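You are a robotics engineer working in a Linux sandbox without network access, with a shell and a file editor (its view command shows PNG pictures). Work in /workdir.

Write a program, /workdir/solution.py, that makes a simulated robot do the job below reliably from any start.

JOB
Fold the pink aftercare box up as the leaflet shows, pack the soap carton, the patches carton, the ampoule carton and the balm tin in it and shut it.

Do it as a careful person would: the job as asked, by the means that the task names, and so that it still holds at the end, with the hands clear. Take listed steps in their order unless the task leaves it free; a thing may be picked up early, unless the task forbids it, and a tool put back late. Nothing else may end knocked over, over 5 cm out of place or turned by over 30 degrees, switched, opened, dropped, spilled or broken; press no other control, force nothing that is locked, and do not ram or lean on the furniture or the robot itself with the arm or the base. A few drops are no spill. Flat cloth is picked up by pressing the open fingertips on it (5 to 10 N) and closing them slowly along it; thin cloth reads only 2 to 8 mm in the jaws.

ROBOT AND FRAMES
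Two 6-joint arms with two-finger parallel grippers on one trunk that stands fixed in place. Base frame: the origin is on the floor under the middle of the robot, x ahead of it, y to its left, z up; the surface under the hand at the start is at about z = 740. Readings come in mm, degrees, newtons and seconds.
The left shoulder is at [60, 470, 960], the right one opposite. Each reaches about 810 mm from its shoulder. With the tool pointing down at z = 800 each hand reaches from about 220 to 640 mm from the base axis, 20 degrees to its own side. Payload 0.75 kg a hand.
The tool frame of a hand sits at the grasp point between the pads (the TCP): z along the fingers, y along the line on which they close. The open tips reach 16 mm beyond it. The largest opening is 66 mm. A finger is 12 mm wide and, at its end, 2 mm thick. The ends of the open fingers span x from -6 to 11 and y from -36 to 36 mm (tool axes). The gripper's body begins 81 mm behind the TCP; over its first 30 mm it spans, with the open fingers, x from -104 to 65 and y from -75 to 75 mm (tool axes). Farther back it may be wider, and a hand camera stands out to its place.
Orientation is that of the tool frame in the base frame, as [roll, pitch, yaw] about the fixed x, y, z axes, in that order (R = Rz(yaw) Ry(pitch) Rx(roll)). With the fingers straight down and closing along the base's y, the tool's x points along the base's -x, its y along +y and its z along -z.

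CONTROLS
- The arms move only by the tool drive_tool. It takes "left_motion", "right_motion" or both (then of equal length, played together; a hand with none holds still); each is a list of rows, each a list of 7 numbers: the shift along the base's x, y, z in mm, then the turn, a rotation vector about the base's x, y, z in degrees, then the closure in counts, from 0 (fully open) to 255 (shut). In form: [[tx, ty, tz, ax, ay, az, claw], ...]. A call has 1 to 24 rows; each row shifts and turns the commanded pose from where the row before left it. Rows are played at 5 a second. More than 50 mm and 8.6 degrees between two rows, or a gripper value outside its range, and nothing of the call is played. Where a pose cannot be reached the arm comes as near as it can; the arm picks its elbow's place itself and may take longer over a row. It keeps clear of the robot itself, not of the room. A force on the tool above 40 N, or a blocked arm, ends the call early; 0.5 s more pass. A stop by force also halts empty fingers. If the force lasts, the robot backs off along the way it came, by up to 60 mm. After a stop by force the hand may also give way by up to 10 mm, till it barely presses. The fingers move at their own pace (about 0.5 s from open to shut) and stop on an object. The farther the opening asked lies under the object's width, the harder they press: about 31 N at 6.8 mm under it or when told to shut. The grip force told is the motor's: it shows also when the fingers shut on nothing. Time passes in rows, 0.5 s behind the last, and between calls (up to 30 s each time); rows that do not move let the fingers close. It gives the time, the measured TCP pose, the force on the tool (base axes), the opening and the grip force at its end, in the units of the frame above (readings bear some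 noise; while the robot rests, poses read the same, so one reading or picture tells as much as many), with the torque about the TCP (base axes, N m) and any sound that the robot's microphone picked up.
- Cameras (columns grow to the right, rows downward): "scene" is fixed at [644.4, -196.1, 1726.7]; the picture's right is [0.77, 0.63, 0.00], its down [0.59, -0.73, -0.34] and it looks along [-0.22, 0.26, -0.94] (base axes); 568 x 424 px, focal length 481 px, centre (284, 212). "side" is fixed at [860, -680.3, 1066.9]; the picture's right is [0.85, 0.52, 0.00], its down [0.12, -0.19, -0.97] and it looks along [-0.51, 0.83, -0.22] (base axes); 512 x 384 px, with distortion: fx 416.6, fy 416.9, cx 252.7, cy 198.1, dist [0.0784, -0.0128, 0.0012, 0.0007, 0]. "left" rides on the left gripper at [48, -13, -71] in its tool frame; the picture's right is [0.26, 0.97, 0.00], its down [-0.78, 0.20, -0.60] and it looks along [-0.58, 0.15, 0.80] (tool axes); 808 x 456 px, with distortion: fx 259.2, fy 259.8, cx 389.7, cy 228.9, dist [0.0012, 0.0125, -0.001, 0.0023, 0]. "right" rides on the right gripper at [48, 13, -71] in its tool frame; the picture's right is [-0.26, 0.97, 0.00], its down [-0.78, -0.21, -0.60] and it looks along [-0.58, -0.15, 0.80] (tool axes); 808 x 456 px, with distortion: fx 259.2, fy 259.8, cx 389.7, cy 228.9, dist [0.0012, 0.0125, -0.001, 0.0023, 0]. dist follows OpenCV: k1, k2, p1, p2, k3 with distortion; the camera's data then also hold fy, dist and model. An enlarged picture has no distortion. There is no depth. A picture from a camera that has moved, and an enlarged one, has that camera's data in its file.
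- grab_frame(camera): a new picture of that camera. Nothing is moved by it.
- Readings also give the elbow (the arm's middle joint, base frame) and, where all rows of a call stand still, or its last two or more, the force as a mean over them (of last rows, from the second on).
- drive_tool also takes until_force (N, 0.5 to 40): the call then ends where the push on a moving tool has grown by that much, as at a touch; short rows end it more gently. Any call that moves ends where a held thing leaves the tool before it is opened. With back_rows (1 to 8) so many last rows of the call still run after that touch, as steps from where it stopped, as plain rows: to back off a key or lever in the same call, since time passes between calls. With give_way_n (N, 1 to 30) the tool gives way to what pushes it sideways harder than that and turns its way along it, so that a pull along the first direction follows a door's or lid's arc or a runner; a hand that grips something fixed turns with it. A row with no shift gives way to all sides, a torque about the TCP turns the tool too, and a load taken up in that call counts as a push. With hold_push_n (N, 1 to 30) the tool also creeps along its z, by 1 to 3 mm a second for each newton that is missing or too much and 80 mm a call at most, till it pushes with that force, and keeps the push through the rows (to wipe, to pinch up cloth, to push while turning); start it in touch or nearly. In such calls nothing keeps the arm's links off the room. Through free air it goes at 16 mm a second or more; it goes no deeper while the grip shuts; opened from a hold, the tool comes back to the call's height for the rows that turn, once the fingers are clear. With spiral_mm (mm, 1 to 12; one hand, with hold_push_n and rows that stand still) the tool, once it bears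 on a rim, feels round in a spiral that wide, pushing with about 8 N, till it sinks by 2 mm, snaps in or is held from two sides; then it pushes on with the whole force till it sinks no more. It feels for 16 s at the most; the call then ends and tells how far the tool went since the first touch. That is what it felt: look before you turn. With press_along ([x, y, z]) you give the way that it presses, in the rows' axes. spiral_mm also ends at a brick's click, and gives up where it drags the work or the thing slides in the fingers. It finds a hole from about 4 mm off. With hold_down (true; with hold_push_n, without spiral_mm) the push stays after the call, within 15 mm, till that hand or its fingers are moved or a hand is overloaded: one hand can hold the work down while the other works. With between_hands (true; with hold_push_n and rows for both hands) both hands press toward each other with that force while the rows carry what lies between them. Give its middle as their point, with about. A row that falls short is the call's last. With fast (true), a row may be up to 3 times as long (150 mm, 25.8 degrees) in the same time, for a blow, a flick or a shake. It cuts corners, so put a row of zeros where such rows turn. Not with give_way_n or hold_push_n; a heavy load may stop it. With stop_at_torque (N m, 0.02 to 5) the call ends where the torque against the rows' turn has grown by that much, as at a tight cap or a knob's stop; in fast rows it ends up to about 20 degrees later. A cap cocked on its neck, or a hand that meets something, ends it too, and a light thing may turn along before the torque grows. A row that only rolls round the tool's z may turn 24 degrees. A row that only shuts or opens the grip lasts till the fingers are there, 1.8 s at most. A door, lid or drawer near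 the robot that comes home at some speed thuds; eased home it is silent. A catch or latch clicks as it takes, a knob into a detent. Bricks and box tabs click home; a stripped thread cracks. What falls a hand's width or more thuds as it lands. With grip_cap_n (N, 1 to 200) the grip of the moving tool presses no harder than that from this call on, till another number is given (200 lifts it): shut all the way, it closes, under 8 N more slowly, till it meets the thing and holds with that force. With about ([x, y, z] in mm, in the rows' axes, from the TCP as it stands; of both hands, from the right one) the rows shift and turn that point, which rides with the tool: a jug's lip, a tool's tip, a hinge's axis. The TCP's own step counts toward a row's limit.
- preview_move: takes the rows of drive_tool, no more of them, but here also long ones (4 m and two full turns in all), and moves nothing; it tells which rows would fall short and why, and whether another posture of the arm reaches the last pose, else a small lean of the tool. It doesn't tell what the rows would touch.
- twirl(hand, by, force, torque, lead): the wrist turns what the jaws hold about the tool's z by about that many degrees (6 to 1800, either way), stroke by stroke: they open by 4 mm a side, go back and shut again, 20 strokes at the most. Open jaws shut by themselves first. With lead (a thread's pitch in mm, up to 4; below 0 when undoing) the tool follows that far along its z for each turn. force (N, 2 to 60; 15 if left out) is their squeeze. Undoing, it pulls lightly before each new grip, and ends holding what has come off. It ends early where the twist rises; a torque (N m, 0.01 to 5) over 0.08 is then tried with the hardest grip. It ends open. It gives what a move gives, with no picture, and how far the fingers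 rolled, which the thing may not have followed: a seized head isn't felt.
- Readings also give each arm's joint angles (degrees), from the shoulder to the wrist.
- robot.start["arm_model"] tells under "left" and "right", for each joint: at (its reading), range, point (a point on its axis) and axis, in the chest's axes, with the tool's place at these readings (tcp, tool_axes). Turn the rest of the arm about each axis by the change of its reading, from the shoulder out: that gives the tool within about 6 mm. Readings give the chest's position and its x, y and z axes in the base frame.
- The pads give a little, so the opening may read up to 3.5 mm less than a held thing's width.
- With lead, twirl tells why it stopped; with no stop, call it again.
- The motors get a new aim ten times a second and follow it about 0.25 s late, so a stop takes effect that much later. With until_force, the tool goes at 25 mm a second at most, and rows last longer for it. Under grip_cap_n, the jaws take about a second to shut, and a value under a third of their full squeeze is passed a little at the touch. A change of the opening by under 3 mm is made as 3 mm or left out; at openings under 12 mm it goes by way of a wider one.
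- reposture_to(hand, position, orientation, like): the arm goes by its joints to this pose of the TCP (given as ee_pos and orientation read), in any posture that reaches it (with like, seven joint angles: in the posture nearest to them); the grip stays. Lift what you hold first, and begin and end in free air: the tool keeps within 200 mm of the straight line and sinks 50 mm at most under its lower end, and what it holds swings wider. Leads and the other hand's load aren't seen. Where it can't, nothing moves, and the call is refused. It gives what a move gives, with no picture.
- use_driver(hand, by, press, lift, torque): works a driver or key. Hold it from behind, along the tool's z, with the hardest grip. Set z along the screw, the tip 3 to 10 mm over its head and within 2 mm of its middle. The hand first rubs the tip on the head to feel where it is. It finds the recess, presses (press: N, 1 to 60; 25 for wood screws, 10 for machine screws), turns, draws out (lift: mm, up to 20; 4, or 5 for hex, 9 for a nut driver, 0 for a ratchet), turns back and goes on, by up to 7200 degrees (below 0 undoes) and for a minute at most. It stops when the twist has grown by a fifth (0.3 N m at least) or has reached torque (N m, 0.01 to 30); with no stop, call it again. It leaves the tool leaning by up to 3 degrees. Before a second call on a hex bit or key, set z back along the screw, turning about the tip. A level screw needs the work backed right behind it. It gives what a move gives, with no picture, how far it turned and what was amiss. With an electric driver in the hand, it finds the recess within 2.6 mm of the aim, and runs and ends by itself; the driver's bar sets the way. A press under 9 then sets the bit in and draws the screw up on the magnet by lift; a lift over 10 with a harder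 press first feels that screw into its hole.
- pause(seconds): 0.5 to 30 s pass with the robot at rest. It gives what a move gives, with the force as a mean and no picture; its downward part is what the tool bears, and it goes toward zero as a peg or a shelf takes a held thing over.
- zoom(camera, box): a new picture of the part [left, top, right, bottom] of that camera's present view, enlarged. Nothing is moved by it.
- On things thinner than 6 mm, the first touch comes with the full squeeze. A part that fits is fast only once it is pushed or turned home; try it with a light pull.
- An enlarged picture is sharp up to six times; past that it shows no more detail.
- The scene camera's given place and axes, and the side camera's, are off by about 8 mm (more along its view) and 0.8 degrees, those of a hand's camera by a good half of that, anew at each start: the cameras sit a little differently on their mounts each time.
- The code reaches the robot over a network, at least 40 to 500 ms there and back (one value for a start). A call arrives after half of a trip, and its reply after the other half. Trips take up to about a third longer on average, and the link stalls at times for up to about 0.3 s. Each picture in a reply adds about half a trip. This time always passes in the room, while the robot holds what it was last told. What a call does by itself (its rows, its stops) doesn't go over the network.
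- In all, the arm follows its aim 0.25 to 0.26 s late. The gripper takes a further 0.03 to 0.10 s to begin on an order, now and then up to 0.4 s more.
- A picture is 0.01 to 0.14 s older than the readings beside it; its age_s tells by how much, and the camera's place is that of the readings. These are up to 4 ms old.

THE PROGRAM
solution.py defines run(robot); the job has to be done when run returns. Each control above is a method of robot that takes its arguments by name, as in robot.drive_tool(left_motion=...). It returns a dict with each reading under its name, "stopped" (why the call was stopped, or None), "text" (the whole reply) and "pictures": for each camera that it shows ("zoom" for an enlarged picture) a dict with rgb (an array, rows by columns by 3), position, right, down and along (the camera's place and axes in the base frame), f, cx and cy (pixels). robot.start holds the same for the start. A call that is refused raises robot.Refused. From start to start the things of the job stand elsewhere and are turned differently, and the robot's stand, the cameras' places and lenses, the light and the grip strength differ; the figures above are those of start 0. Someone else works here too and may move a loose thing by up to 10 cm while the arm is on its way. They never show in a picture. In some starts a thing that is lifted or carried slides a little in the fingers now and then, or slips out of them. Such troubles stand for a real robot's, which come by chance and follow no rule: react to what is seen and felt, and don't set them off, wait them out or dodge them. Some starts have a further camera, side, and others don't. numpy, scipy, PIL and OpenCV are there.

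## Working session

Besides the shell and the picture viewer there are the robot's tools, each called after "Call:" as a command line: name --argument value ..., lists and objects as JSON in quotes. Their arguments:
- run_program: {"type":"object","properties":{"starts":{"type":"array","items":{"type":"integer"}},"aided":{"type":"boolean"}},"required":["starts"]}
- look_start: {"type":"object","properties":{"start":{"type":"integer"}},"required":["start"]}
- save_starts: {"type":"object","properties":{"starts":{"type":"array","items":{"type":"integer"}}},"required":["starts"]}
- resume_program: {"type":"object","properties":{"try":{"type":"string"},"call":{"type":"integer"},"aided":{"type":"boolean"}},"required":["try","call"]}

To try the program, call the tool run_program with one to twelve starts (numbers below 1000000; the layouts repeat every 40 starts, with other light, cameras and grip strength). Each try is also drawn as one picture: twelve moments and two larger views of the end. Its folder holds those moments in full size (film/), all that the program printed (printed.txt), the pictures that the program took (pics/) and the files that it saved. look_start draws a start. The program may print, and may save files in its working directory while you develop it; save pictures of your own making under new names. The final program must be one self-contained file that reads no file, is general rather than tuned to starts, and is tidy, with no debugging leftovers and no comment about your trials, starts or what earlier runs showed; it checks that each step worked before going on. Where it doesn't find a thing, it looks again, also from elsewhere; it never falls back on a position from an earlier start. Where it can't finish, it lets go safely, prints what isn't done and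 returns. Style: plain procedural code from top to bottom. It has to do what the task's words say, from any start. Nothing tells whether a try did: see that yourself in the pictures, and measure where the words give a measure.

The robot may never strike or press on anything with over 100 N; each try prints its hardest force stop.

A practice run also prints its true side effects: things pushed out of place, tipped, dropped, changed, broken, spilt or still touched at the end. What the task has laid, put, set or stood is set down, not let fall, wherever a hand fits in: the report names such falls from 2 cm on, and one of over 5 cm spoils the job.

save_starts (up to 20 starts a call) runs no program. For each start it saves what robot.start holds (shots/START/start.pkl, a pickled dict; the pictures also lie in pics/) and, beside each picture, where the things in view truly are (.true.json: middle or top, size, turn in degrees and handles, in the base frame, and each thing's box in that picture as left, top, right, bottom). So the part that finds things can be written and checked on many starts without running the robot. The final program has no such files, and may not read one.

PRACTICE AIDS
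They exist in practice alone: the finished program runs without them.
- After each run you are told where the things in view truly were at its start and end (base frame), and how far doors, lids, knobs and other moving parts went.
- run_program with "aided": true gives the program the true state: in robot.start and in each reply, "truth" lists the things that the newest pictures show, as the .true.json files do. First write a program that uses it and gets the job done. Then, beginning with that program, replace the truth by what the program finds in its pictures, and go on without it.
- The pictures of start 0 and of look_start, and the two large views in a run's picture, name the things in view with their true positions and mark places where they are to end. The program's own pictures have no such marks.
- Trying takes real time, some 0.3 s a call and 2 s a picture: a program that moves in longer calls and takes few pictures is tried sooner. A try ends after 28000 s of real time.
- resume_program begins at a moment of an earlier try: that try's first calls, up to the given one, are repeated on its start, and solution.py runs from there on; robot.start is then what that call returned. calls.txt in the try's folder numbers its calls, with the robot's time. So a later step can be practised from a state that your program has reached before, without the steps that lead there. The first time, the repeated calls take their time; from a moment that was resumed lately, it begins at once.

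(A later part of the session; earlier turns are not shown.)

Call:
run_program --starts '[4,7,8,9,12,13]' --aided true

```text
start 4: the program ran to its end; ended at 688 s after 355 calls; force stops 0; side effects: none; picture: runs/059_start4/film.png
truly, at the start (base frame, mm): pink aftercare box middle [357.0, 155.0, 741.0], turned -40.0 degrees; soap carton middle [477.0, -90.0, 758.0], turned -49.0 degrees; pink aftercare box inside top [358.0, 156.0, 743.0], turned -40.0 degrees; patches carton middle [626.0, -93.0, 757.0], turned -49.0 degrees; ampoule carton middle [560.0, -18.0, 757.0], turned -49.0 degrees; balm tin middle [543.0, -165.0, 757.0], turned -49.0 degrees; pink aftercare box right front ear middle [383.0, 12.0, 741.0], turned to -0.0 degrees (shut 90.0, open 0.0); pink aftercare box inner wall middle [260.0, 41.0, 741.0], turned to -0.0 degrees (shut 90.0, open 0.0); pink aftercare box wall top middle [278.0, 62.0, 741.0], turned to -0.0 degrees (shut 90.0, open 0.0); pink aftercare box front wall middle [297.0, 85.0, 741.0], turned to -0.0 degrees (shut 90.0, open 0.0); aftercare board middle [552.0, -92.0, 744.0], turned -49.0 degrees; pink aftercare box back wall middle [416.0, 226.0, 741.0], turned to -0.0 degrees (shut 90.0, open 0.0); pink aftercare box right side middle [442.0, 83.0, 741.0], turned to -0.0 degrees (shut 90.0, open 0.0); pink aftercare box left back ear middle [330.0, 297.0, 741.0], turned to 0.0 degrees (shut 90.0, open 0.0); pink aftercare box left side middle [271.0, 227.0, 741.0], turned to -0.0 degrees (shut 90.0, open 0.0); pink aftercare box lid middle [472.0, 292.0, 741.0], turned to -0.0 degrees (shut 90.0, open 0.0)
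truly, at the end (base frame, mm): pink aftercare box middle [442.0, 162.0, 742.0], turned -28.0 degrees; soap carton middle [477.0, -90.0, 758.0], turned -49.0 degrees; pink aftercare box inside top [443.0, 164.0, 743.0], turned -28.0 degrees; patches carton middle [626.0, -93.0, 757.0], turned -49.0 degrees; ampoule carton middle [560.0, -18.0, 757.0], turned -49.0 degrees; balm tin middle [543.0, -165.0, 757.0], turned -49.0 degrees; pink aftercare box inner wall middle [397.0, 79.0, 813.0], turned to 43.3 degrees (shut 90.0, open 0.0); pink aftercare box wall top middle [395.0, 75.0, 785.0], turned to 7.4 degrees (shut 90.0, open 0.0); pink aftercare box left back ear middle [402.0, 288.0, 766.0], turned to -1.5 degrees (shut 90.0, open 0.0); pink aftercare box front wall middle [403.0, 90.0, 762.0], turned to 53.0 degrees (shut 90.0, open 0.0); pink aftercare box right front ear middle [466.0, 71.0, 773.0], turned to 78.3 degrees (shut 90.0, open 0.0); pink aftercare box left side middle [359.0, 207.0, 766.0], turned to 72.7 degrees (shut 90.0, open 0.0); pink aftercare box left front ear middle [351.0, 133.0, 774.0], turned to 79.5 degrees (shut 90.0, open 0.0); pink aftercare box back wall middle [485.0, 243.0, 742.0], turned to -0.0 degrees (shut 90.0, open 0.0); pink aftercare box left lid wing middle [439.0, 370.0, 742.0], turned to 0.1 degrees (shut 90.0, open 0.0); pink aftercare box right side middle [523.0, 118.0, 766.0], turned to 76.3 degrees (shut 90.0, open 0.0)
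truly, parts that move: pink aftercare box right front ear turns from 90 (shut) to 0 (open) degrees: -0 at the start, -7.2 to 134.6 on the way, 78.3 at the end; pink aftercare box inner wall turns from 90 (shut) to 0 (open) degrees: -0 at the start, -0.1 to 76.7 on the way, 43.3 at the end; pink aftercare box wall top turns from 90 (shut) to 0 (open) degrees: -0 at the start, -0 to 20.3 on the way, 7.4 at the end; pink aftercare box front wall turns from 90 (shut) to 0 (open) degrees: -0 at the start, -0.8 to 93.3 on the way, 53 at the end; pink aftercare box back wall turns from 90 (shut) to 0 (open) degrees: -0 at the start, -0.1 to 0.5 on the way, -0 at the end; pink aftercare box right side turns from 90 (shut) to 0 (open) degrees: -0 at the start, -0 to 138.1 on the way, 76.3 at the end; pink aftercare box left back ear turns from 90 (shut) to 0 (open) degrees: 0 at the start, -1.5 to 0 on the way, -1.5 at the end; pink aftercare box left side turns from 90 (shut) to 0 (open) degrees: -0 at the start, -0 to 133.7 on the way, 72.7 at the end
Could not roll the front wall in: the right hand meets resistance
Could not roll the front wall in: the right hand cannot reach a pose
Could not roll the front wall in: the right hand cannot reach a pose

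start 7: the program ran to its end; ended at 696 s after 361 calls; force stops 2, the hardest at 48 N; side effects: none; picture: runs/059_start7/film.png
truly, at the start (base frame, mm): pink aftercare box middle [324.0, 109.0, 741.0], turned -37.0 degrees; soap carton middle [486.0, -103.0, 758.0], turned -46.0 degrees; pink aftercare box inside top [325.0, 111.0, 743.0], turned -37.0 degrees; patches carton middle [634.0, -97.0, 757.0], turned -46.0 degrees; ampoule carton middle [564.0, -26.0, 757.0], turned -46.0 degrees; balm tin middle [556.0, -174.0, 757.0], turned -46.0 degrees; pink aftercare box back wall middle [379.0, 183.0, 741.0], turned to -0.0 degrees (shut 90.0, open 0.0); pink aftercare box front wall middle [268.0, 36.0, 741.0], turned to -0.0 degrees (shut 90.0, open 0.0); pink aftercare box right side middle [413.0, 42.0, 741.0], turned to -0.0 degrees (shut 90.0, open 0.0); pink aftercare box left side middle [234.0, 177.0, 741.0], turned to -0.0 degrees (shut 90.0, open 0.0); pink aftercare box wall top middle [251.0, 12.0, 741.0], turned to -0.0 degrees (shut 90.0, open 0.0); pink aftercare box right back ear middle [468.0, 115.0, 741.0], turned to 0.0 degrees (shut 90.0, open 0.0); pink aftercare box left back ear middle [290.0, 250.0, 741.0], turned to 0.0 degrees (shut 90.0, open 0.0); pink aftercare box right front ear middle [357.0, -32.0, 741.0], turned to -0.0 degrees (shut 90.0, open 0.0); pink aftercare box left front ear middle [179.0, 103.0, 741.0], turned to -0.0 degrees (shut 90.0, open 0.0); pink aftercare box inner wall middle [234.0, -10.0, 741.0], turned to -0.0 degrees (shut 90.0, open 0.0)
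truly, at the end (base frame, mm): pink aftercare box middle [421.0, 168.0, 742.0], turned -31.0 degrees; soap carton middle [486.0, -103.0, 758.0], turned -46.0 degrees; pink aftercare box inside top [422.0, 170.0, 743.0], turned -31.0 degrees; patches carton middle [634.0, -97.0, 757.0], turned -46.0 degrees; ampoule carton middle [564.0, -26.0, 757.0], turned -46.0 degrees; balm tin middle [556.0, -174.0, 757.0], turned -46.0 degrees; pink aftercare box left back ear middle [387.0, 295.0, 766.0], turned to -1.4 degrees (shut 90.0, open 0.0); pink aftercare box inner wall middle [370.0, 83.0, 814.0], turned to 11.9 degrees (shut 90.0, open 0.0); pink aftercare box left side middle [340.0, 216.0, 766.0], turned to 72.8 degrees (shut 90.0, open 0.0); pink aftercare box back wall middle [468.0, 247.0, 742.0], turned to 0.0 degrees (shut 90.0, open 0.0); pink aftercare box wall top middle [371.0, 84.0, 786.0], turned to 25.9 degrees (shut 90.0, open 0.0); pink aftercare box right front ear middle [440.0, 76.0, 772.0], turned to 78.9 degrees (shut 90.0, open 0.0); pink aftercare box left lid wing middle [428.0, 376.0, 742.0], turned to 0.1 degrees (shut 90.0, open 0.0); pink aftercare box lid middle [513.0, 322.0, 742.0], turned to -0.0 degrees (shut 90.0, open 0.0); pink aftercare box left front ear middle [328.0, 142.0, 774.0], turned to 76.4 degrees (shut 90.0, open 0.0); pink aftercare box front wall middle [379.0, 98.0, 762.0], turned to 52.8 degrees (shut 90.0, open 0.0)
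truly, parts that move: pink aftercare box back wall turns from 90 (shut) to 0 (open) degrees: -0 at the start, -0.1 to 0.3 on the way, 0 at the end; pink aftercare box front wall turns from 90 (shut) to 0 (open) degrees: -0 at the start, -0.1 to 95.8 on the way, 52.8 at the end; pink aftercare box right side turns from 90 (shut) to 0 (open) degrees: -0 at the start, -0 to 137.6 on the way, 78.5 at the end; pink aftercare box left side turns from 90 (shut) to 0 (open) degrees: -0 at the start, -0 to 136 on the way, 72.8 at the end; pink aftercare box wall top turns from 90 (shut) to 0 (open) degrees: -0 at the start, -0 to 49.6 on the way, 25.9 at the end; pink aftercare box right back ear turns from 90 (shut) to 0 (open) degrees: 0 at the start, -5.8 to 1.1 on the way, -1.2 at the end; pink aftercare box left back ear turns from 90 (shut) to 0 (open) degrees: 0 at the start, -2.4 to 0 on the way, -1.4 at the end; pink aftercare box right front ear turns from 90 (shut) to 0 (open) degrees: -0 at the start, -5.8 to 134.8 on the way, 78.9 at the end
Could not roll the front wall in: stopped in row 12 (left hand): the force on the tool passed its limit at 48 N (the readings are from after the stop); the commanded pose is now the measured one
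Could not roll the front wall in: stopped in row 2 (right hand): the force on the tool passed its limit at 40 N (the readings are from after the stop); the commanded pose is now the measured one
Could not roll the front wall in: the box is not to be seen

start 8: the program ran to its end; ended at 784 s after 366 calls; force stops 1, the hardest at 40 N; side effects: none; picture: runs/059_start8/film.png
truly, at the start (base frame, mm): pink aftercare box middle [329.0, 149.0, 741.0], turned -51.0 degrees; soap carton middle [471.0, -97.0, 758.0], turned -32.0 degrees; pink aftercare box inside top [331.0, 151.0, 743.0], turned -51.0 degrees; patches carton middle [614.0, -56.0, 757.0], turned -32.0 degrees; ampoule carton middle [529.0, -3.0, 757.0], turned -32.0 degrees; balm tin middle [556.0, -149.0, 757.0], turned -32.0 degrees; pink aftercare box back wall middle [401.0, 208.0, 741.0], turned to -0.0 degrees (shut 90.0, open 0.0); pink aftercare box right back ear middle [471.0, 121.0, 741.0], turned to 0.0 degrees (shut 90.0, open 0.0); pink aftercare box right side middle [400.0, 63.0, 741.0], turned to -0.0 degrees (shut 90.0, open 0.0); pink aftercare box lid middle [468.0, 263.0, 741.0], turned to -0.0 degrees (shut 90.0, open 0.0); pink aftercare box left back ear middle [329.0, 294.0, 741.0], turned to 0.0 degrees (shut 90.0, open 0.0); pink aftercare box left side middle [258.0, 236.0, 741.0], turned to -0.0 degrees (shut 90.0, open 0.0); pink aftercare box front wall middle [258.0, 91.0, 741.0], turned to -0.0 degrees (shut 90.0, open 0.0); pink aftercare box right lid wing middle [534.0, 187.0, 741.0], turned to 0.0 degrees (shut 90.0, open 0.0); pink aftercare box left lid wing middle [406.0, 343.0, 741.0], turned to 0.0 degrees (shut 90.0, open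 0.0); pink aftercare box wall top middle [236.0, 73.0, 741.0], turned to -0.0 degrees (shut 90.0, open 0.0)
truly, at the end (base frame, mm): pink aftercare box middle [432.0, 172.0, 742.0], turned -30.0 degrees; soap carton middle [471.0, -97.0, 758.0], turned -32.0 degrees; pink aftercare box inside top [433.0, 173.0, 743.0], turned -30.0 degrees; patches carton middle [614.0, -56.0, 757.0], turned -32.0 degrees; ampoule carton middle [529.0, -3.0, 757.0], turned -32.0 degrees; balm tin middle [556.0, -149.0, 757.0], turned -32.0 degrees; pink aftercare box left back ear middle [396.0, 299.0, 765.0], turned to -1.4 degrees (shut 90.0, open 0.0); pink aftercare box inner wall middle [384.0, 89.0, 813.0], turned to 17.5 degrees (shut 90.0, open 0.0); pink aftercare box left side middle [350.0, 220.0, 766.0], turned to 71.5 degrees (shut 90.0, open 0.0); pink aftercare box back wall middle [479.0, 252.0, 742.0], turned to 0.0 degrees (shut 90.0, open 0.0); pink aftercare box wall top middle [382.0, 87.0, 785.0], turned to 27.7 degrees (shut 90.0, open 0.0); pink aftercare box left lid wing middle [437.0, 380.0, 742.0], turned to 0.0 degrees (shut 90.0, open 0.0); pink aftercare box left front ear middle [339.0, 146.0, 775.0], turned to 78.2 degrees (shut 90.0, open 0.0); pink aftercare box front wall middle [391.0, 101.0, 762.0], turned to 51.9 degrees (shut 90.0, open 0.0); pink aftercare box right front ear middle [451.0, 82.0, 771.0], turned to 81.1 degrees (shut 90.0, open 0.0); pink aftercare box lid middle [523.0, 327.0, 742.0], turned to -0.0 degrees (shut 90.0, open 0.0)
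truly, parts that move: pink aftercare box back wall turns from 90 (shut) to 0 (open) degrees: -0 at the start, -0 to 0.1 on the way, 0 at the end; pink aftercare box right back ear turns from 90 (shut) to 0 (open) degrees: 0 at the start, -10 to 0 on the way, -1.3 at the end; pink aftercare box right side turns from 90 (shut) to 0 (open) degrees: -0 at the start, -0 to 139.4 on the way, 81.8 at the end; pink aftercare box lid turns from 90 (shut) to 0 (open) degrees: -0 at the start, -0.1 to -0 on the way, -0 at the end; pink aftercare box left back ear turns from 90 (shut) to 0 (open) degrees: 0 at the start, -3.8 to 0 on the way, -1.4 at the end; pink aftercare box left side turns from 90 (shut) to 0 (open) degrees: -0 at the start, -0 to 135.5 on the way, 71.5 at the end; pink aftercare box front wall turns from 90 (shut) to 0 (open) degrees: -0 at the start, -0.1 to 94.7 on the way, 51.9 at the end; pink aftercare box right lid wing turns from 90 (shut) to 0 (open) degrees: 0 at the start, 0 to 0.1 on the way, 0.1 at the end
Could not roll the front wall in: stopped in row 2 (right hand): the force on the tool passed its limit at 40 N (the readings are from after the stop); the commanded pose is now the measured one
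Could not roll the front wall in: the box is not to be seen
Could not roll the front wall in: the right hand cannot reach a pose

start 9: the program ran to its end; ended at 727 s after 380 calls; force stops 0; side effects: none; picture: runs/059_start9/film.png
truly, at the start (base frame, mm): pink aftercare box middle [319.0, 158.0, 741.0], turned -20.0 degrees; soap carton middle [477.0, -89.0, 758.0], turned -39.0 degrees; pink aftercare box inside top [320.0, 160.0, 743.0], turned -20.0 degrees; patches carton middle [624.0, -66.0, 757.0], turned -39.0 degrees; ampoule carton middle [546.0, -3.0, 757.0], turned -39.0 degrees; balm tin middle [555.0, -152.0, 757.0], turned -39.0 degrees; pink aftercare box right side middle [424.0, 119.0, 741.0], turned to -0.0 degrees (shut 90.0, open 0.0); pink aftercare box back wall middle [351.0, 245.0, 741.0], turned to -0.0 degrees (shut 90.0, open 0.0); pink aftercare box right back ear middle [456.0, 205.0, 741.0], turned to 0.0 degrees (shut 90.0, open 0.0); pink aftercare box front wall middle [287.0, 72.0, 741.0], turned to -0.0 degrees (shut 90.0, open 0.0); pink aftercare box right front ear middle [392.0, 32.0, 741.0], turned to -0.0 degrees (shut 90.0, open 0.0); pink aftercare box lid middle [382.0, 326.0, 741.0], turned to -0.0 degrees (shut 90.0, open 0.0); pink aftercare box right lid wing middle [477.0, 294.0, 741.0], turned to 0.0 degrees (shut 90.0, open 0.0); pink aftercare box wall top middle [277.0, 45.0, 741.0], turned to -0.0 degrees (shut 90.0, open 0.0); pink aftercare box left side middle [214.0, 197.0, 741.0], turned to -0.0 degrees (shut 90.0, open 0.0); pink aftercare box left back ear middle [246.0, 283.0, 741.0], turned to 0.0 degrees (shut 90.0, open 0.0)
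truly, at the end (base frame, mm): pink aftercare box middle [426.0, 165.0, 742.0], turned -25.0 degrees; soap carton middle [477.0, -89.0, 758.0], turned -39.0 degrees; pink aftercare box inside top [426.0, 166.0, 743.0], turned -25.0 degrees; patches carton middle [624.0, -66.0, 757.0], turned -39.0 degrees; ampoule carton middle [546.0, -3.0, 757.0], turned -39.0 degrees; balm tin middle [555.0, -152.0, 757.0], turned -39.0 degrees; pink aftercare box left back ear middle [379.0, 288.0, 766.0], turned to -1.4 degrees (shut 90.0, open 0.0); pink aftercare box inner wall middle [385.0, 80.0, 812.0], turned to 33.6 degrees (shut 90.0, open 0.0); pink aftercare box left side middle [341.0, 205.0, 766.0], turned to 73.1 degrees (shut 90.0, open 0.0); pink aftercare box wall top middle [383.0, 75.0, 785.0], turned to 18.9 degrees (shut 90.0, open 0.0); pink aftercare box back wall middle [465.0, 248.0, 742.0], turned to -0.0 degrees (shut 90.0, open 0.0); pink aftercare box right front ear middle [453.0, 77.0, 772.0], turned to 81.6 degrees (shut 90.0, open 0.0); pink aftercare box left lid wing middle [412.0, 373.0, 742.0], turned to 0.1 degrees (shut 90.0, open 0.0); pink aftercare box left front ear middle [336.0, 130.0, 774.0], turned to 76.7 degrees (shut 90.0, open 0.0); pink aftercare box front wall middle [390.0, 90.0, 762.0], turned to 51.9 degrees (shut 90.0, open 0.0); pink aftercare box lid middle [502.0, 327.0, 742.0], turned to -0.0 degrees (shut 90.0, open 0.0)
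truly, parts that move: pink aftercare box right side turns from 90 (shut) to 0 (open) degrees: -0 at the start, -0 to 138.7 on the way, 80.1 at the end; pink aftercare box back wall turns from 90 (shut) to 0 (open) degrees: -0 at the start, -0 to 0.3 on the way, -0 at the end; pink aftercare box right back ear turns from 90 (shut) to 0 (open) degrees: 0 at the start, -8.4 to 0 on the way, -1.1 at the end; pink aftercare box front wall turns from 90 (shut) to 0 (open) degrees: -0 at the start, -0.1 to 93.6 on the way, 51.9 at the end; pink aftercare box right front ear turns from 90 (shut) to 0 (open) degrees: -0 at the start, -8.5 to 140.3 on the way, 81.6 at the end; pink aftercare box lid turns from 90 (shut) to 0 (open) degrees: -0 at the start, -0.2 to -0 on the way, -0 at the end; pink aftercare box right lid wing turns from 90 (shut) to 0 (open) degrees: 0 at the start, 0 to 0.1 on the way, 0.1 at the end; pink aftercare box wall top turns from 90 (shut) to 0 (open) degrees: -0 at the start, -0 to 39.8 on the way, 18.9 at the end
Could not roll the front wall in: the right hand meets resistance
Could not roll the front wall in: the right hand cannot reach a pose
Could not roll the front wall in: the box is not to be seen

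start 12: the program ran to its end; ended at 743 s after 378 calls; force stops 0; side effects: care box inner is still touched; picture: runs/059_start12/film.png
truly, at the start (base frame, mm): pink aftercare box middle [319.0, 168.0, 741.0], turned -21.0 degrees; soap carton middle [472.0, -82.0, 758.0], turned -58.0 degrees; pink aftercare box inside top [320.0, 170.0, 743.0], turned -21.0 degrees; patches carton middle [619.0, -107.0, 757.0], turned -58.0 degrees; ampoule carton middle [565.0, -23.0, 757.0], turned -58.0 degrees; balm tin middle [526.0, -166.0, 757.0], turned -58.0 degrees; pink aftercare box front wall middle [287.0, 82.0, 741.0], turned to -0.0 degrees (shut 90.0, open 0.0); pink aftercare box wall top middle [276.0, 55.0, 741.0], turned to -0.0 degrees (shut 90.0, open 0.0); pink aftercare box right side middle [424.0, 129.0, 741.0], turned to -0.0 degrees (shut 90.0, open 0.0); pink aftercare box right front ear middle [391.0, 42.0, 741.0], turned to -0.0 degrees (shut 90.0, open 0.0); pink aftercare box inner wall middle [266.0, 28.0, 741.0], turned to -0.0 degrees (shut 90.0, open 0.0); pink aftercare box back wall middle [352.0, 254.0, 741.0], turned to -0.0 degrees (shut 90.0, open 0.0); pink aftercare box left side middle [214.0, 207.0, 741.0], turned to -0.0 degrees (shut 90.0, open 0.0); pink aftercare box left front ear middle [182.0, 121.0, 741.0], turned to -0.0 degrees (shut 90.0, open 0.0); pink aftercare box right back ear middle [456.0, 214.0, 741.0], turned to 0.0 degrees (shut 90.0, open 0.0); pink aftercare box left back ear middle [246.0, 293.0, 741.0], turned to 0.0 degrees (shut 90.0, open 0.0)
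truly, at the end (base frame, mm): pink aftercare box middle [439.0, 182.0, 742.0], turned -25.0 degrees; soap carton middle [472.0, -82.0, 758.0], turned -58.0 degrees; pink aftercare box inside top [439.0, 184.0, 743.0], turned -25.0 degrees; patches carton middle [619.0, -107.0, 757.0], turned -58.0 degrees; ampoule carton middle [565.0, -23.0, 757.0], turned -58.0 degrees; balm tin middle [526.0, -166.0, 757.0], turned -58.0 degrees; pink aftercare box wall top middle [407.0, 113.0, 795.0], turned to 31.1 degrees (shut 90.0, open 0.0); pink aftercare box inner wall middle [415.0, 131.0, 815.0], turned to 27.8 degrees (shut 90.0, open 0.0); pink aftercare box front wall middle [408.0, 117.0, 767.0], turned to 78.2 degrees (shut 90.0, open 0.0); pink aftercare box right front ear middle [471.0, 95.0, 774.0], turned to 85.5 degrees (shut 90.0, open 0.0); pink aftercare box left front ear middle [351.0, 151.0, 775.0], turned to 85.4 degrees (shut 90.0, open 0.0); pink aftercare box left back ear middle [391.0, 305.0, 766.0], turned to -1.4 degrees (shut 90.0, open 0.0); pink aftercare box right side middle [524.0, 143.0, 766.0], turned to 73.2 degrees (shut 90.0, open 0.0); pink aftercare box left side middle [353.0, 222.0, 766.0], turned to 72.5 degrees (shut 90.0, open 0.0); pink aftercare box back wall middle [478.0, 266.0, 742.0], turned to -0.0 degrees (shut 90.0, open 0.0); pink aftercare box left lid wing middle [424.0, 390.0, 742.0], turned to 0.1 degrees (shut 90.0, open 0.0)
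truly, parts that move: pink aftercare box front wall turns from 90 (shut) to 0 (open) degrees: -0 at the start, -0.1 to 96.6 on the way, 78.2 at the end; pink aftercare box wall top turns from 90 (shut) to 0 (open) degrees: -0 at the start, -0 to 40.1 on the way, 31.1 at the end; pink aftercare box right side turns from 90 (shut) to 0 (open) degrees: -0 at the start, -0 to 132.2 on the way, 73.2 at the end; pink aftercare box right front ear turns from 90 (shut) to 0 (open) degrees: -0 at the start, -0 to 137 on the way, 85.5 at the end; pink aftercare box inner wall turns from 90 (shut) to 0 (open) degrees: -0 at the start, -0 to 40.4 on the way, 27.8 at the end; pink aftercare box back wall turns from 90 (shut) to 0 (open) degrees: -0 at the start, -0 to 0.1 on the way, -0 at the end; pink aftercare box left side turns from 90 (shut) to 0 (open) degrees: -0 at the start, -0 to 131.3 on the way, 72.5 at the end; pink aftercare box left front ear turns from 90 (shut) to 0 (open) degrees: -0 at the start, -0.1 to 137.5 on the way, 85.4 at the end
Could not roll the front wall in: the right hand meets resistance
Could not roll the front wall in: the right hand cannot reach a pose
Could not roll the front wall in: the right hand cannot reach a pose

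start 13: the program ran to its end; ended at 740 s after 371 calls; force stops 0; side effects: none; picture: runs/059_start13/film.png
truly, at the start (base frame, mm): pink aftercare box middle [356.0, 116.0, 741.0], turned -48.0 degrees; soap carton middle [468.0, -81.0, 758.0], turned -48.0 degrees; pink aftercare box inside top [357.0, 117.0, 743.0], turned -48.0 degrees; patches carton middle [616.0, -83.0, 757.0], turned -48.0 degrees; ampoule carton middle [550.0, -8.0, 757.0], turned -48.0 degrees; balm tin middle [534.0, -156.0, 757.0], turned -48.0 degrees; pink aftercare box right front ear middle [362.0, -29.0, 741.0], turned to -0.0 degrees (shut 90.0, open 0.0); pink aftercare box inner wall middle [245.0, 16.0, 741.0], turned to -0.0 degrees (shut 90.0, open 0.0); pink aftercare box wall top middle [266.0, 35.0, 741.0], turned to -0.0 degrees (shut 90.0, open 0.0); pink aftercare box front wall middle [288.0, 54.0, 741.0], turned to -0.0 degrees (shut 90.0, open 0.0); pink aftercare box right side middle [431.0, 32.0, 741.0], turned to -0.0 degrees (shut 90.0, open 0.0); pink aftercare box left side middle [281.0, 199.0, 741.0], turned to -0.0 degrees (shut 90.0, open 0.0); pink aftercare box back wall middle [425.0, 178.0, 741.0], turned to -0.0 degrees (shut 90.0, open 0.0); pink aftercare box left front ear middle [213.0, 137.0, 741.0], turned to -0.0 degrees (shut 90.0, open 0.0); aftercare board middle [542.0, -82.0, 744.0], turned -48.0 degrees; pink aftercare box left back ear middle [349.0, 260.0, 741.0], turned to 0.0 degrees (shut 90.0, open 0.0)
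truly, at the end (base frame, mm): pink aftercare box middle [378.0, 103.0, 742.0], turned -28.0 degrees; soap carton middle [468.0, -81.0, 758.0], turned -48.0 degrees; pink aftercare box inside top [378.0, 104.0, 743.0], turned -28.0 degrees; patches carton middle [616.0, -83.0, 757.0], turned -48.0 degrees; ampoule carton middle [550.0, -8.0, 757.0], turned -48.0 degrees; balm tin middle [534.0, -156.0, 757.0], turned -48.0 degrees; pink aftercare box left back ear middle [338.0, 228.0, 766.0], turned to -1.4 degrees (shut 90.0, open 0.0); pink aftercare box inner wall middle [337.0, 27.0, 808.0], turned to 55.1 degrees (shut 90.0, open 0.0); pink aftercare box left side middle [295.0, 146.0, 766.0], turned to 75.4 degrees (shut 90.0, open 0.0); pink aftercare box wall top middle [331.0, 15.0, 785.0], turned to 19.7 degrees (shut 90.0, open 0.0); pink aftercare box back wall middle [421.0, 184.0, 742.0], turned to 0.0 degrees (shut 90.0, open 0.0); pink aftercare box right front ear middle [399.0, 15.0, 770.0], turned to 82.0 degrees (shut 90.0, open 0.0); pink aftercare box front wall middle [339.0, 30.0, 761.0], turned to 51.0 degrees (shut 90.0, open 0.0); pink aftercare box left lid wing middle [374.0, 311.0, 742.0], turned to 0.0 degrees (shut 90.0, open 0.0); pink aftercare box left front ear middle [287.0, 72.0, 773.0], turned to 77.9 degrees (shut 90.0, open 0.0); pink aftercare box lid middle [462.0, 261.0, 742.0], turned to -0.0 degrees (shut 90.0, open 0.0)
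truly, parts that move: pink aftercare box right front ear turns from 90 (shut) to 0 (open) degrees: -0 at the start, -15 to 137.7 on the way, 82 at the end; pink aftercare box inner wall turns from 90 (shut) to 0 (open) degrees: -0 at the start, -1.4 to 103 on the way, 55.1 at the end; pink aftercare box wall top turns from 90 (shut) to 0 (open) degrees: -0 at the start, -0 to 39 on the way, 19.7 at the end; pink aftercare box front wall turns from 90 (shut) to 0 (open) degrees: -0 at the start, -2.3 to 92 on the way, 51 at the end; pink aftercare box right side turns from 90 (shut) to 0 (open) degrees: -0 at the start, -0 to 141.8 on the way, 83.4 at the end; pink aftercare box left side turns from 90 (shut) to 0 (open) degrees: -0 at the start, -0 to 137.1 on the way, 75.4 at the end; pink aftercare box back wall turns from 90 (shut) to 0 (open) degrees: -0 at the start, -0 to 0.2 on the way, 0 at the end; pink aftercare box left front ear turns from 90 (shut) to 0 (open) degrees: -0 at the start, -5.3 to 134.1 on the way, 77.9 at the end
Could not roll the front wall in: the right hand meets resistance
Could not roll the front wall in: the box is not to be seen
Could not roll the front wall in: the box is not to be seen
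```

```bash
cd /workdir && cat runs/059_start4/log.txt | cut -c1-170; awk '$1>=290' runs/059_start4/trace.txt | cut -c1-200 | head -50
```

```text
STEP 0 find the blank call 2 t 3
  offsets [0.1, 0.2, -0.1, -1.3, 1.1, 2.4, 0.4, -0.0, 0.1, -0.2, 0.3, 1.2]
STEP 1 fold the left side up call 44 t 76
 look 47 slide_blank l   104/1.00/1.3 [354.0, 157.0, -39.0] err [-3.0, 2.0, 1.0] nudge 0.0 
   slide_blank 52 ->  
 look 55 arrange l   105/1.00/1.4 [370.0, 168.0, -33.0] err [-2.0, 1.0, 1.0] nudge 0.0 
 look 59 fold_flat l   176/0.98/0.4 [367.0, 169.0, -33.0] err [-5.0, 2.0, 1.0] nudge 0.4 ls=1(0)
   ~ catch_edge 67 ls53 [372.0, 166.0, -34.0, 0.0]
   catch_edge 69 left side 7 -> True 
 look 72 fold_flat l   177/0.98/0.4 [371.0, 167.0, -33.0] err [-4.0, 2.0, 1.0] nudge 0.3 ls=26(27)
   ~ bend_panel 81 ls78 [375.0, 164.0, -34.0, 0.0]
   bend_panel 83 left side 13.5 102.0 ->  
 look 86 fold_flat l   180/0.99/0.5 [382.0, 160.0, -33.0] err [-3.0, 3.0, 2.0] nudge 0.1 ls=43(44)
 look 89 fold_flat l   177/0.99/0.5 [382.0, 160.0, -34.0] err [-3.0, 3.0, 1.0] nudge 0.1 ls=43(44)
   ~ bend_panel 98 ls118 [385.0, 157.0, -35.0, 0.0]
   bend_panel 100 left side 21.5 118.1 ->  
 look 103 fold_flat l   183/0.98/0.5 [386.0, 158.0, -34.0] err [-3.0, 3.0, 1.0] nudge 0.1 ls=68(68)
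   ~ bend_panel 111 ls133 [389.0, 155.0, -35.0, 0.0]
   bend_panel 113 left side 35.8 138.0 ->  
 look 116 fold_flat l   194/0.98/0.5 [389.0, 156.0, -34.0] err [-3.0, 4.0, 1.0] nudge 0.3 ls=78(78)
STEP 2 fold the right side up call 116 t 215
 look 119 slide_blank l   103/0.99/1.3 [390.0, 154.0, -34.0] err [-2.0, 2.0, 1.0] nudge 0.1 
   slide_blank 124 ->  
 look 127 arrange l   106/1.00/1.3 [370.0, 156.0, -31.0] err [-2.0, 2.0, 1.0] nudge 0.1 
 look 132 fold_flat l   119/1.00/1.6 [369.0, 156.0, -31.0] err [-3.0, 2.0, 1.0] nudge 0.1 rs=-1(0)
   catch_edge 140 right side 7 -> False 
 look 143 fold_flat l   120/1.00/1.7 [376.0, 159.0, -33.0] err [-3.0, 3.0, 1.0] nudge 0.1 rs=-0(0)
   catch_edge 151 right side 7 -> False 
 look 154 fold_flat l   116/0.99/1.6 [381.0, 160.0, -35.0] err [-4.0, 3.0, 1.0] nudge 0.2 rs=11(11)
   ~ catch_edge 162 rs62 ls77 [378.0, 161.0, -35.0, 0.0]
   catch_edge 164 right side 7 -> True 
 look 167 fold_flat l   105/1.00/1.2 [376.0, 163.0, -35.0] err [-3.0, 3.0, 1.0] nudge 0.2 rs=32(32)
   ~ bend_panel 176 rs109 ls77 [379.0, 160.0, -36.0, 0.0]
   bend_panel 178 right side 16.0 107.1 ->  
 look 181 fold_flat l   107/1.00/2.3 [377.0, 162.0, -35.0] err [-2.0, 2.0, 1.0] nudge 0.1 rs=63(63)
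   ~ bend_panel 190 rs138 rfe-7 rbe-7 ls77 [379.0, 159.0, -36.0, 0.0]
   bend_panel 194 right side 35.5 138.0 ->  
 look 197 fold_flat l   116/1.00/2.0 [375.0, 161.0, -35.0] err [-4.0, 2.0, 1.0] nudge 0.2 rs=81(81)
STEP 3 fold the front ears in call 197 t 378
 look 201 slide_blank l   105/1.00/1.3 [377.0, 160.0, -35.0] err [-2.0, 1.0, 1.0] nudge 0.0 
   slide_blank 206 ->  
 look 209 arrange l   113/1.00/1.4 [372.0, 110.0, -33.0] err [-2.0, 2.0, 1.0] nudge 0.1 
 look 212 slide_blank l   107/1.00/1.3 [372.0, 110.0, -33.0] err [-2.0, 2.0, 1.0] nudge 0.0 
   slide_blank 217 ->  
 look 220 arrange l   109/1.00/1.4 [369.0, 101.0, -32.0] err [-1.0, 1.0, 0.0] nudge 0.0 
 look 224 pin l   154/1.00/0.9 [368.0, 100.0, -32.0] err [-2.0, 0.0, 0.0] nudge 0.2 
 look 229 fold_ear r   158/0.95/0.5 [373.0, 94.0, -32.0] err [-4.0, 0.0, 1.0] nudge 0.3 rfe=-0(-1)
   ~ fold_ear 233 rfe135 rs78 ls77 [377.0, 93.0, -33.0, 0.0]
 look 237 fold_ear r   168/0.94/0.9 [374.0, 95.0, -32.0] err [-3.0, 2.0, 1.0] nudge 0.2 rfe=78(78)
 look 240 fold_ear r   231/0.90/0.5 [372.0, 96.0, -32.0] err [-5.0, 3.0, 1.0] nudge 0.2 lfe=-1(-1)
   ~ fold_ear 244 lfe136 ls74 rfe78 rs78 [378.0, 93.0, -33.0, 0.0]
 look 248 fold_ear r   235/0.85/0.5 [373.0, 97.0, -32.0] err [-5.0, 4.0, 1.0] nudge 0.3 lfe=79(79)
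STEP 4 roll the front wall in call 251 t 487
 look 254 loosen_inner_wall l   83/0.99/1.0 [375.0, 94.0, -32.0] err [-4.0, 2.0, 1.0] nudge 0.1 
   ~ catch_edge 262 iw15 rfe78 lfe79 rs78 ls74 [373.0, 89.0, -34.0, 0.0]
   catch_edge 264 inner wall 8 -> False 
 look 267 loosen_inner_wall l   77/0.94/1.1 [370.0, 93.0, -33.0] err [-6.0, 3.0, 1.0] nudge 0.2 iw=5(15)
   ~ catch_edge 275 iw64 wt6 rfe78 lfe79 ls74 rs78 [377.0, 89.0, -34.0, 0.0]
   catch_edge 277 inner wall 8 -> True 
 look 280 pin l   162/0.99/0.8 [377.0, 93.0, -33.0] err [-3.0, 2.0, 1.0] nudge 0.2 
 look 285 fold_front r   109/0.93/0.8 [385.0, 90.0, -33.0] err [-3.0, 5.0, 1.0] nudge 0.2 wt=11(2) iw=15(34)
   ~ raise_front 290 iw54 wt10 ls73 fw80 rfe87 lfe86 rs76 [389.0, 84.0, -34.0, 0.0]
   raise_front 291 ->  
 look 294 fold_front r   113/0.72/1.3 [385.0, 87.0, -33.0] err [-4.0, 3.0, 1.0] nudge 0.3 fw=40(44) wt=29(4) iw=26(35)
PRINT 305 Could not roll the front wall in: the right hand meets resistance
 look 314 find_box l  wide 249/0.95/0.6 [415.0, 141.0, -29.0] err [-1.0, 4.0, 1.0] nudge 0.2 fw=45(53) wt=31(8) iw=28(43)
 look 318 pin l   163/0.99/0.8 [415.0, 138.0, -29.0] err [-1.0, 1.0, 1.0] nudge 0.2 fw=45(53) iw=28(43)
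 look 323 fold_front r   145/0.95/1.3 [422.0, 135.0, -29.0] err [-3.0, 4.0, 1.0] nudge 0.3 fw=47(52) wt=30(8) iw=26(43)
PRINT 328 Could not roll the front wall in: the right hand cannot reach a pose
 look 338 find_box l   248/0.96/0.6 [436.0, 170.0, -28.0] err [-2.0, 5.0, 1.0] nudge 0.2 wt=30(8) iw=26(43)
 look 342 pin l   156/0.99/0.8 [435.0, 167.0, -28.0] err [-3.0, 2.0, 1.0] nudge 0.1 iw=26(43)
 look 347 fold_front r   140/0.95/1.3 [441.0, 163.0, -28.0] err [-3.0, 3.0, 1.0] nudge 0.3 wt=29(8) iw=25(43)
PRINT 351 Could not roll the front wall in: the right hand cannot reach a pose
GAVE UP
291 raise_front  r [5.4, -107.2, 145.1] off [-2.6, 0.8, 0.1] F [0.0, 0.0, -4.0] w 50.0/50 g 0.0
292 travel  r [4.8, -114.1, 134.4] off [-3.2, 1.0, -0.6] F [0.0, -7.0, -0.0] w 65.9/66 g 0.1
293 look  l [-57.7, 48.0, 3.2] off [-3.9, -0.5, -1.2] F [1.0, -0.0, 26.0] w 0.0/0 g 11.1 r [4.9, -114.1, 134.6] off [-3.1, 1.0, -0.4] F [-0.0, -8.0, -0.0] w 65.9/66 g 0.0
295 roll_front  r [6.2, -152.0, 73.0] off [-1.8, -1.4, -2.5] F [-0.0, 1.0, 2.0] w 65.9/66 g 0.0
296 roll_front  r [5.9, -141.5, 70.9] off [-2.1, 1.1, -0.1] F [-0.0, -7.0, 1.0] w 65.9/66 g 0.1
297 roll_front  r [6.8, -114.2, 74.3] off [-2.6, 2.4, -0.4] F [-0.0, -9.0, 2.0] w 65.9/66 g 0.1
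298 roll_front  r [7.2, -94.7, 72.4] off [-2.9, 1.2, -0.3] F [-1.0, -8.0, 2.0] w 65.9/66 g 0.1
299 roll_front  r [7.4, -75.3, 66.0] off [-3.3, 1.8, 0.5] F [0.0, -8.0, 4.0] w 65.9/66 g 0.0
300 roll_front  r [7.6, -65.5, 61.4] off [-3.5, 1.2, 8.2] F [-1.0, -17.0, 14.0] w 64.8/66 g 0.0
301 roll_front  r [7.9, -64.1, 59.7] off [-3.5, 2.3, 12.1] F [-0.0, -18.0, 18.0] w 64.5/66 g 0.0
302 roll_front  r [7.9, -63.5, 57.8] off [-3.5, 3.4, 14.6] F [1.0, -11.0, 18.0] w 64.8/66 g 0.0
303 roll_front  r [7.9, -62.8, 56.2] off [-3.6, 4.9, 16.0] F [0.0, -5.0, 20.0] w 64.8/66 g 0.2
304 roll_front  r [7.9, -51.5, 56.0] off [-3.5, 5.5, 25.6] F [1.0, -24.0, 27.0] w 43.2/45 g 0.0
305 roll_front  r [8.0, -50.5, 54.6] off [-3.4, 7.2, 31.5] F [-1.0, -11.0, 37.0] w 42.7/45 g 0.0
306 let_go  l [-70.6, 71.0, 51.7] off [-2.7, -0.8, -1.8] F [6.0, -0.0, -4.0] w 25.1/25 g 0.1
307 rise  l [-68.7, 72.5, 132.2] off [-0.7, 0.7, 0.1] F [-0.0, -0.0, -5.0] w 25.1/25 g 0.2
308 let_go  r [7.3, -57.3, 101.1] off [0.6, -1.1, -3.7] F [-1.0, 12.0, -2.0] w 65.6/66 g 0.2
309 rise  r [7.0, -55.8, 133.7] off [0.3, 0.3, -2.3] F [0.0, 1.0, -3.0] w 65.6/66 g 0.0
310 travel  r [148.8, -340.2, 242.4] off [-2.2, -0.5, -1.6] F [2.0, 6.0, 1.0] w 65.6/66 g 0.1
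311 rise  l [-68.5, 73.0, 151.4] off [-0.6, 1.1, -0.7] F [-1.0, -0.0, -3.0] w 25.1/25 g 0.1
312 travel  l [-39.8, 55.2, 238.3] off [0.2, -1.0, -2.1] F [-8.0, 2.0, -3.0] w 65.9/66 g 0.0
313 look  l [-39.7, 55.5, 238.4] off [0.2, -0.7, -2.0] F [-7.0, 1.0, -3.0] w 65.9/66 g 0.1 r [148.3, -341.3, 242.3] off [-2.7, -1.7, -1.7] F [1.0, 6.0, 1.0] w 65.6/66 g 0.1
315 travel  l [-42.2, 31.2, 135.0] off [5.7, -19.8, 21.3] F [7.0, -0.0, -1.0] w 65.9/66 g 0.1
316 travel  l [-44.9, 49.8, 114.5] off [0.0, -0.2, 0.0] F [5.0, 1.0, -2.0] w 65.9/66 g 0.0
317 look  l [-44.9, 49.8, 114.5] off [0.0, -0.2, 0.0] F [5.0, 0.0, -2.0] w 65.9/66 g 0.1 r [123.7, -412.8, 242.3] off [-2.8, -1.5, -1.7] F [2.0, 5.0, 0.0] w 65.6/66 g 0.0
319 pin  l [-47.5, 49.0, 12.7] off [-2.3, -1.0, -3.8] F [0.0, -1.0, 1.0] w 38.9/0 g 0.0
320 pin  l [-50.9, 47.6, 4.2] off [-5.5, -2.4, -0.3] F [-5.0, 0.0, 28.0] w 0.0/0 g 25.5
321 travel  r [5.8, -112.9, 135.8] off [-2.2, 2.1, 0.8] F [-0.0, -11.0, 0.0] w 65.6/66 g 0.1
322 look  l [-50.7, 47.6, 4.2] off [-5.4, -2.4, -0.3] F [-5.0, 1.0, 29.0] w 0.0/0 g 25.8 r [5.1, -112.2, 135.7] off [-2.8, 2.8, 0.7] F [-0.0, -11.0, -0.0] w 65.6/66 g 0.0
324 roll_front  r [8.4, -140.0, 79.4] off [0.4, -0.8, -1.8] F [-1.0, -1.0, 2.0] w 65.6/66 g 0.0
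325 roll_front  r [8.5, -131.3, 75.3] off [0.5, 0.1, -0.2] F [-1.0, -8.0, 1.0] w 65.6/66 g 0.0
326 roll_front  r [7.7, -105.5, 75.1] off [0.0, 1.5, -0.6] F [-1.0, -10.0, 2.0] w 65.6/66 g 0.1
327 roll_front  r [8.0, -88.9, 71.3] off [0.1, 0.2, -1.3] F [0.0, -12.0, 2.0] w 65.6/66 g 0.1
328 roll_front  r [8.1, -72.0, 65.4] off [0.2, 0.4, -0.3] F [0.0, -13.0, 2.0] w 65.6/66 g 0.0
329 let_go  l [-66.9, 66.3, 53.3] off [-0.0, -0.0, -1.3] F [5.0, 1.0, -3.0] w 25.1/25 g 0.1
330 rise  l [-65.3, 67.2, 131.3] off [1.6, 0.9, -0.8] F [-1.0, -1.0, -3.0] w 25.1/25 g 0.1
331 let_go  r [4.8, -82.8, 114.3] off [-0.9, 0.4, -5.1] F [1.0, 13.0, -2.0] w 65.6/66 g 0.0
332 rise  r [4.5, -78.9, 142.0] off [-1.1, 3.9, 5.2] F [-0.0, -4.0, -2.0] w 65.6/66 g 0.1
333 travel  r [117.7, -407.4, 242.4] off [-1.5, 1.7, -1.6] F [2.0, 5.0, 1.0] w 65.6/66 g 0.0
334 rise  l [-65.9, 67.6, 151.7] off [1.0, 1.2, -0.3] F [0.0, -1.0, -3.0] w 25.1/25 g 0.2
335 travel  l [-44.6, 53.5, 225.9] off [-3.0, 1.2, -14.5] F [-8.0, 2.0, -2.0] w 65.6/66 g 0.0
336 travel  l [-40.6, 53.6, 238.8] off [0.7, -0.3, -1.6] F [-7.0, 2.0, -2.0] w 65.6/66 g 0.1
337 look  l [-40.5, 54.0, 239.1] off [0.8, 0.1, -1.3] F [-7.0, 2.0, -3.0] w 65.6/66 g 0.0 r [117.5, -408.5, 242.4] off [-1.7, 0.6, -1.6] F [1.0, 5.0, -0.0] w 65.6/66 g 0.2
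339 travel  l [-42.9, 37.7, 131.2] off [4.7, -13.1, 17.4] F [1.0, 0.0, 2.0] w 65.6/66 g 0.0
340 travel  l [-45.3, 49.7, 109.8] off [-0.1, -0.3, -4.7] F [1.0, -1.0, 2.0] w 65.6/66 g 0.0
341 look  l [-45.1, 50.0, 109.9] off [0.0, -0.0, -4.6] F [1.0, -0.0, 2.0] w 65.6/66 g 0.2 r [110.9, -448.5, 242.4] off [-1.7, 0.7, -1.6] F [2.0, 5.0, 2.0] w 65.6/66 g 0.1
343 pin  l [-48.6, 49.4, 12.5] off [-3.4, -0.6, -3.9] F [-2.0, 0.0, 3.0] w 38.6/0 g 0.1
344 pin  l [-50.6, 48.5, 3.7] off [-5.3, -1.4, -0.7] F [-7.0, 0.0, 31.0] w 0.0/0 g 5.1
345 travel  r [3.2, -113.7, 135.2] off [-4.7, 1.4, 0.2] F [-1.0, -13.0, -1.0] w 65.6/66 g 0.1
346 look  l [-50.5, 48.5, 3.7] off [-5.1, -1.5, -0.7] F [-6.0, 1.0, 30.0] w 0.0/0 g 3.7 r [3.2, -113.7, 134.9] off [-4.7, 1.4, -0.1] F [0.0, -13.0, -1.0] w 65.6/66 g 0.1
```

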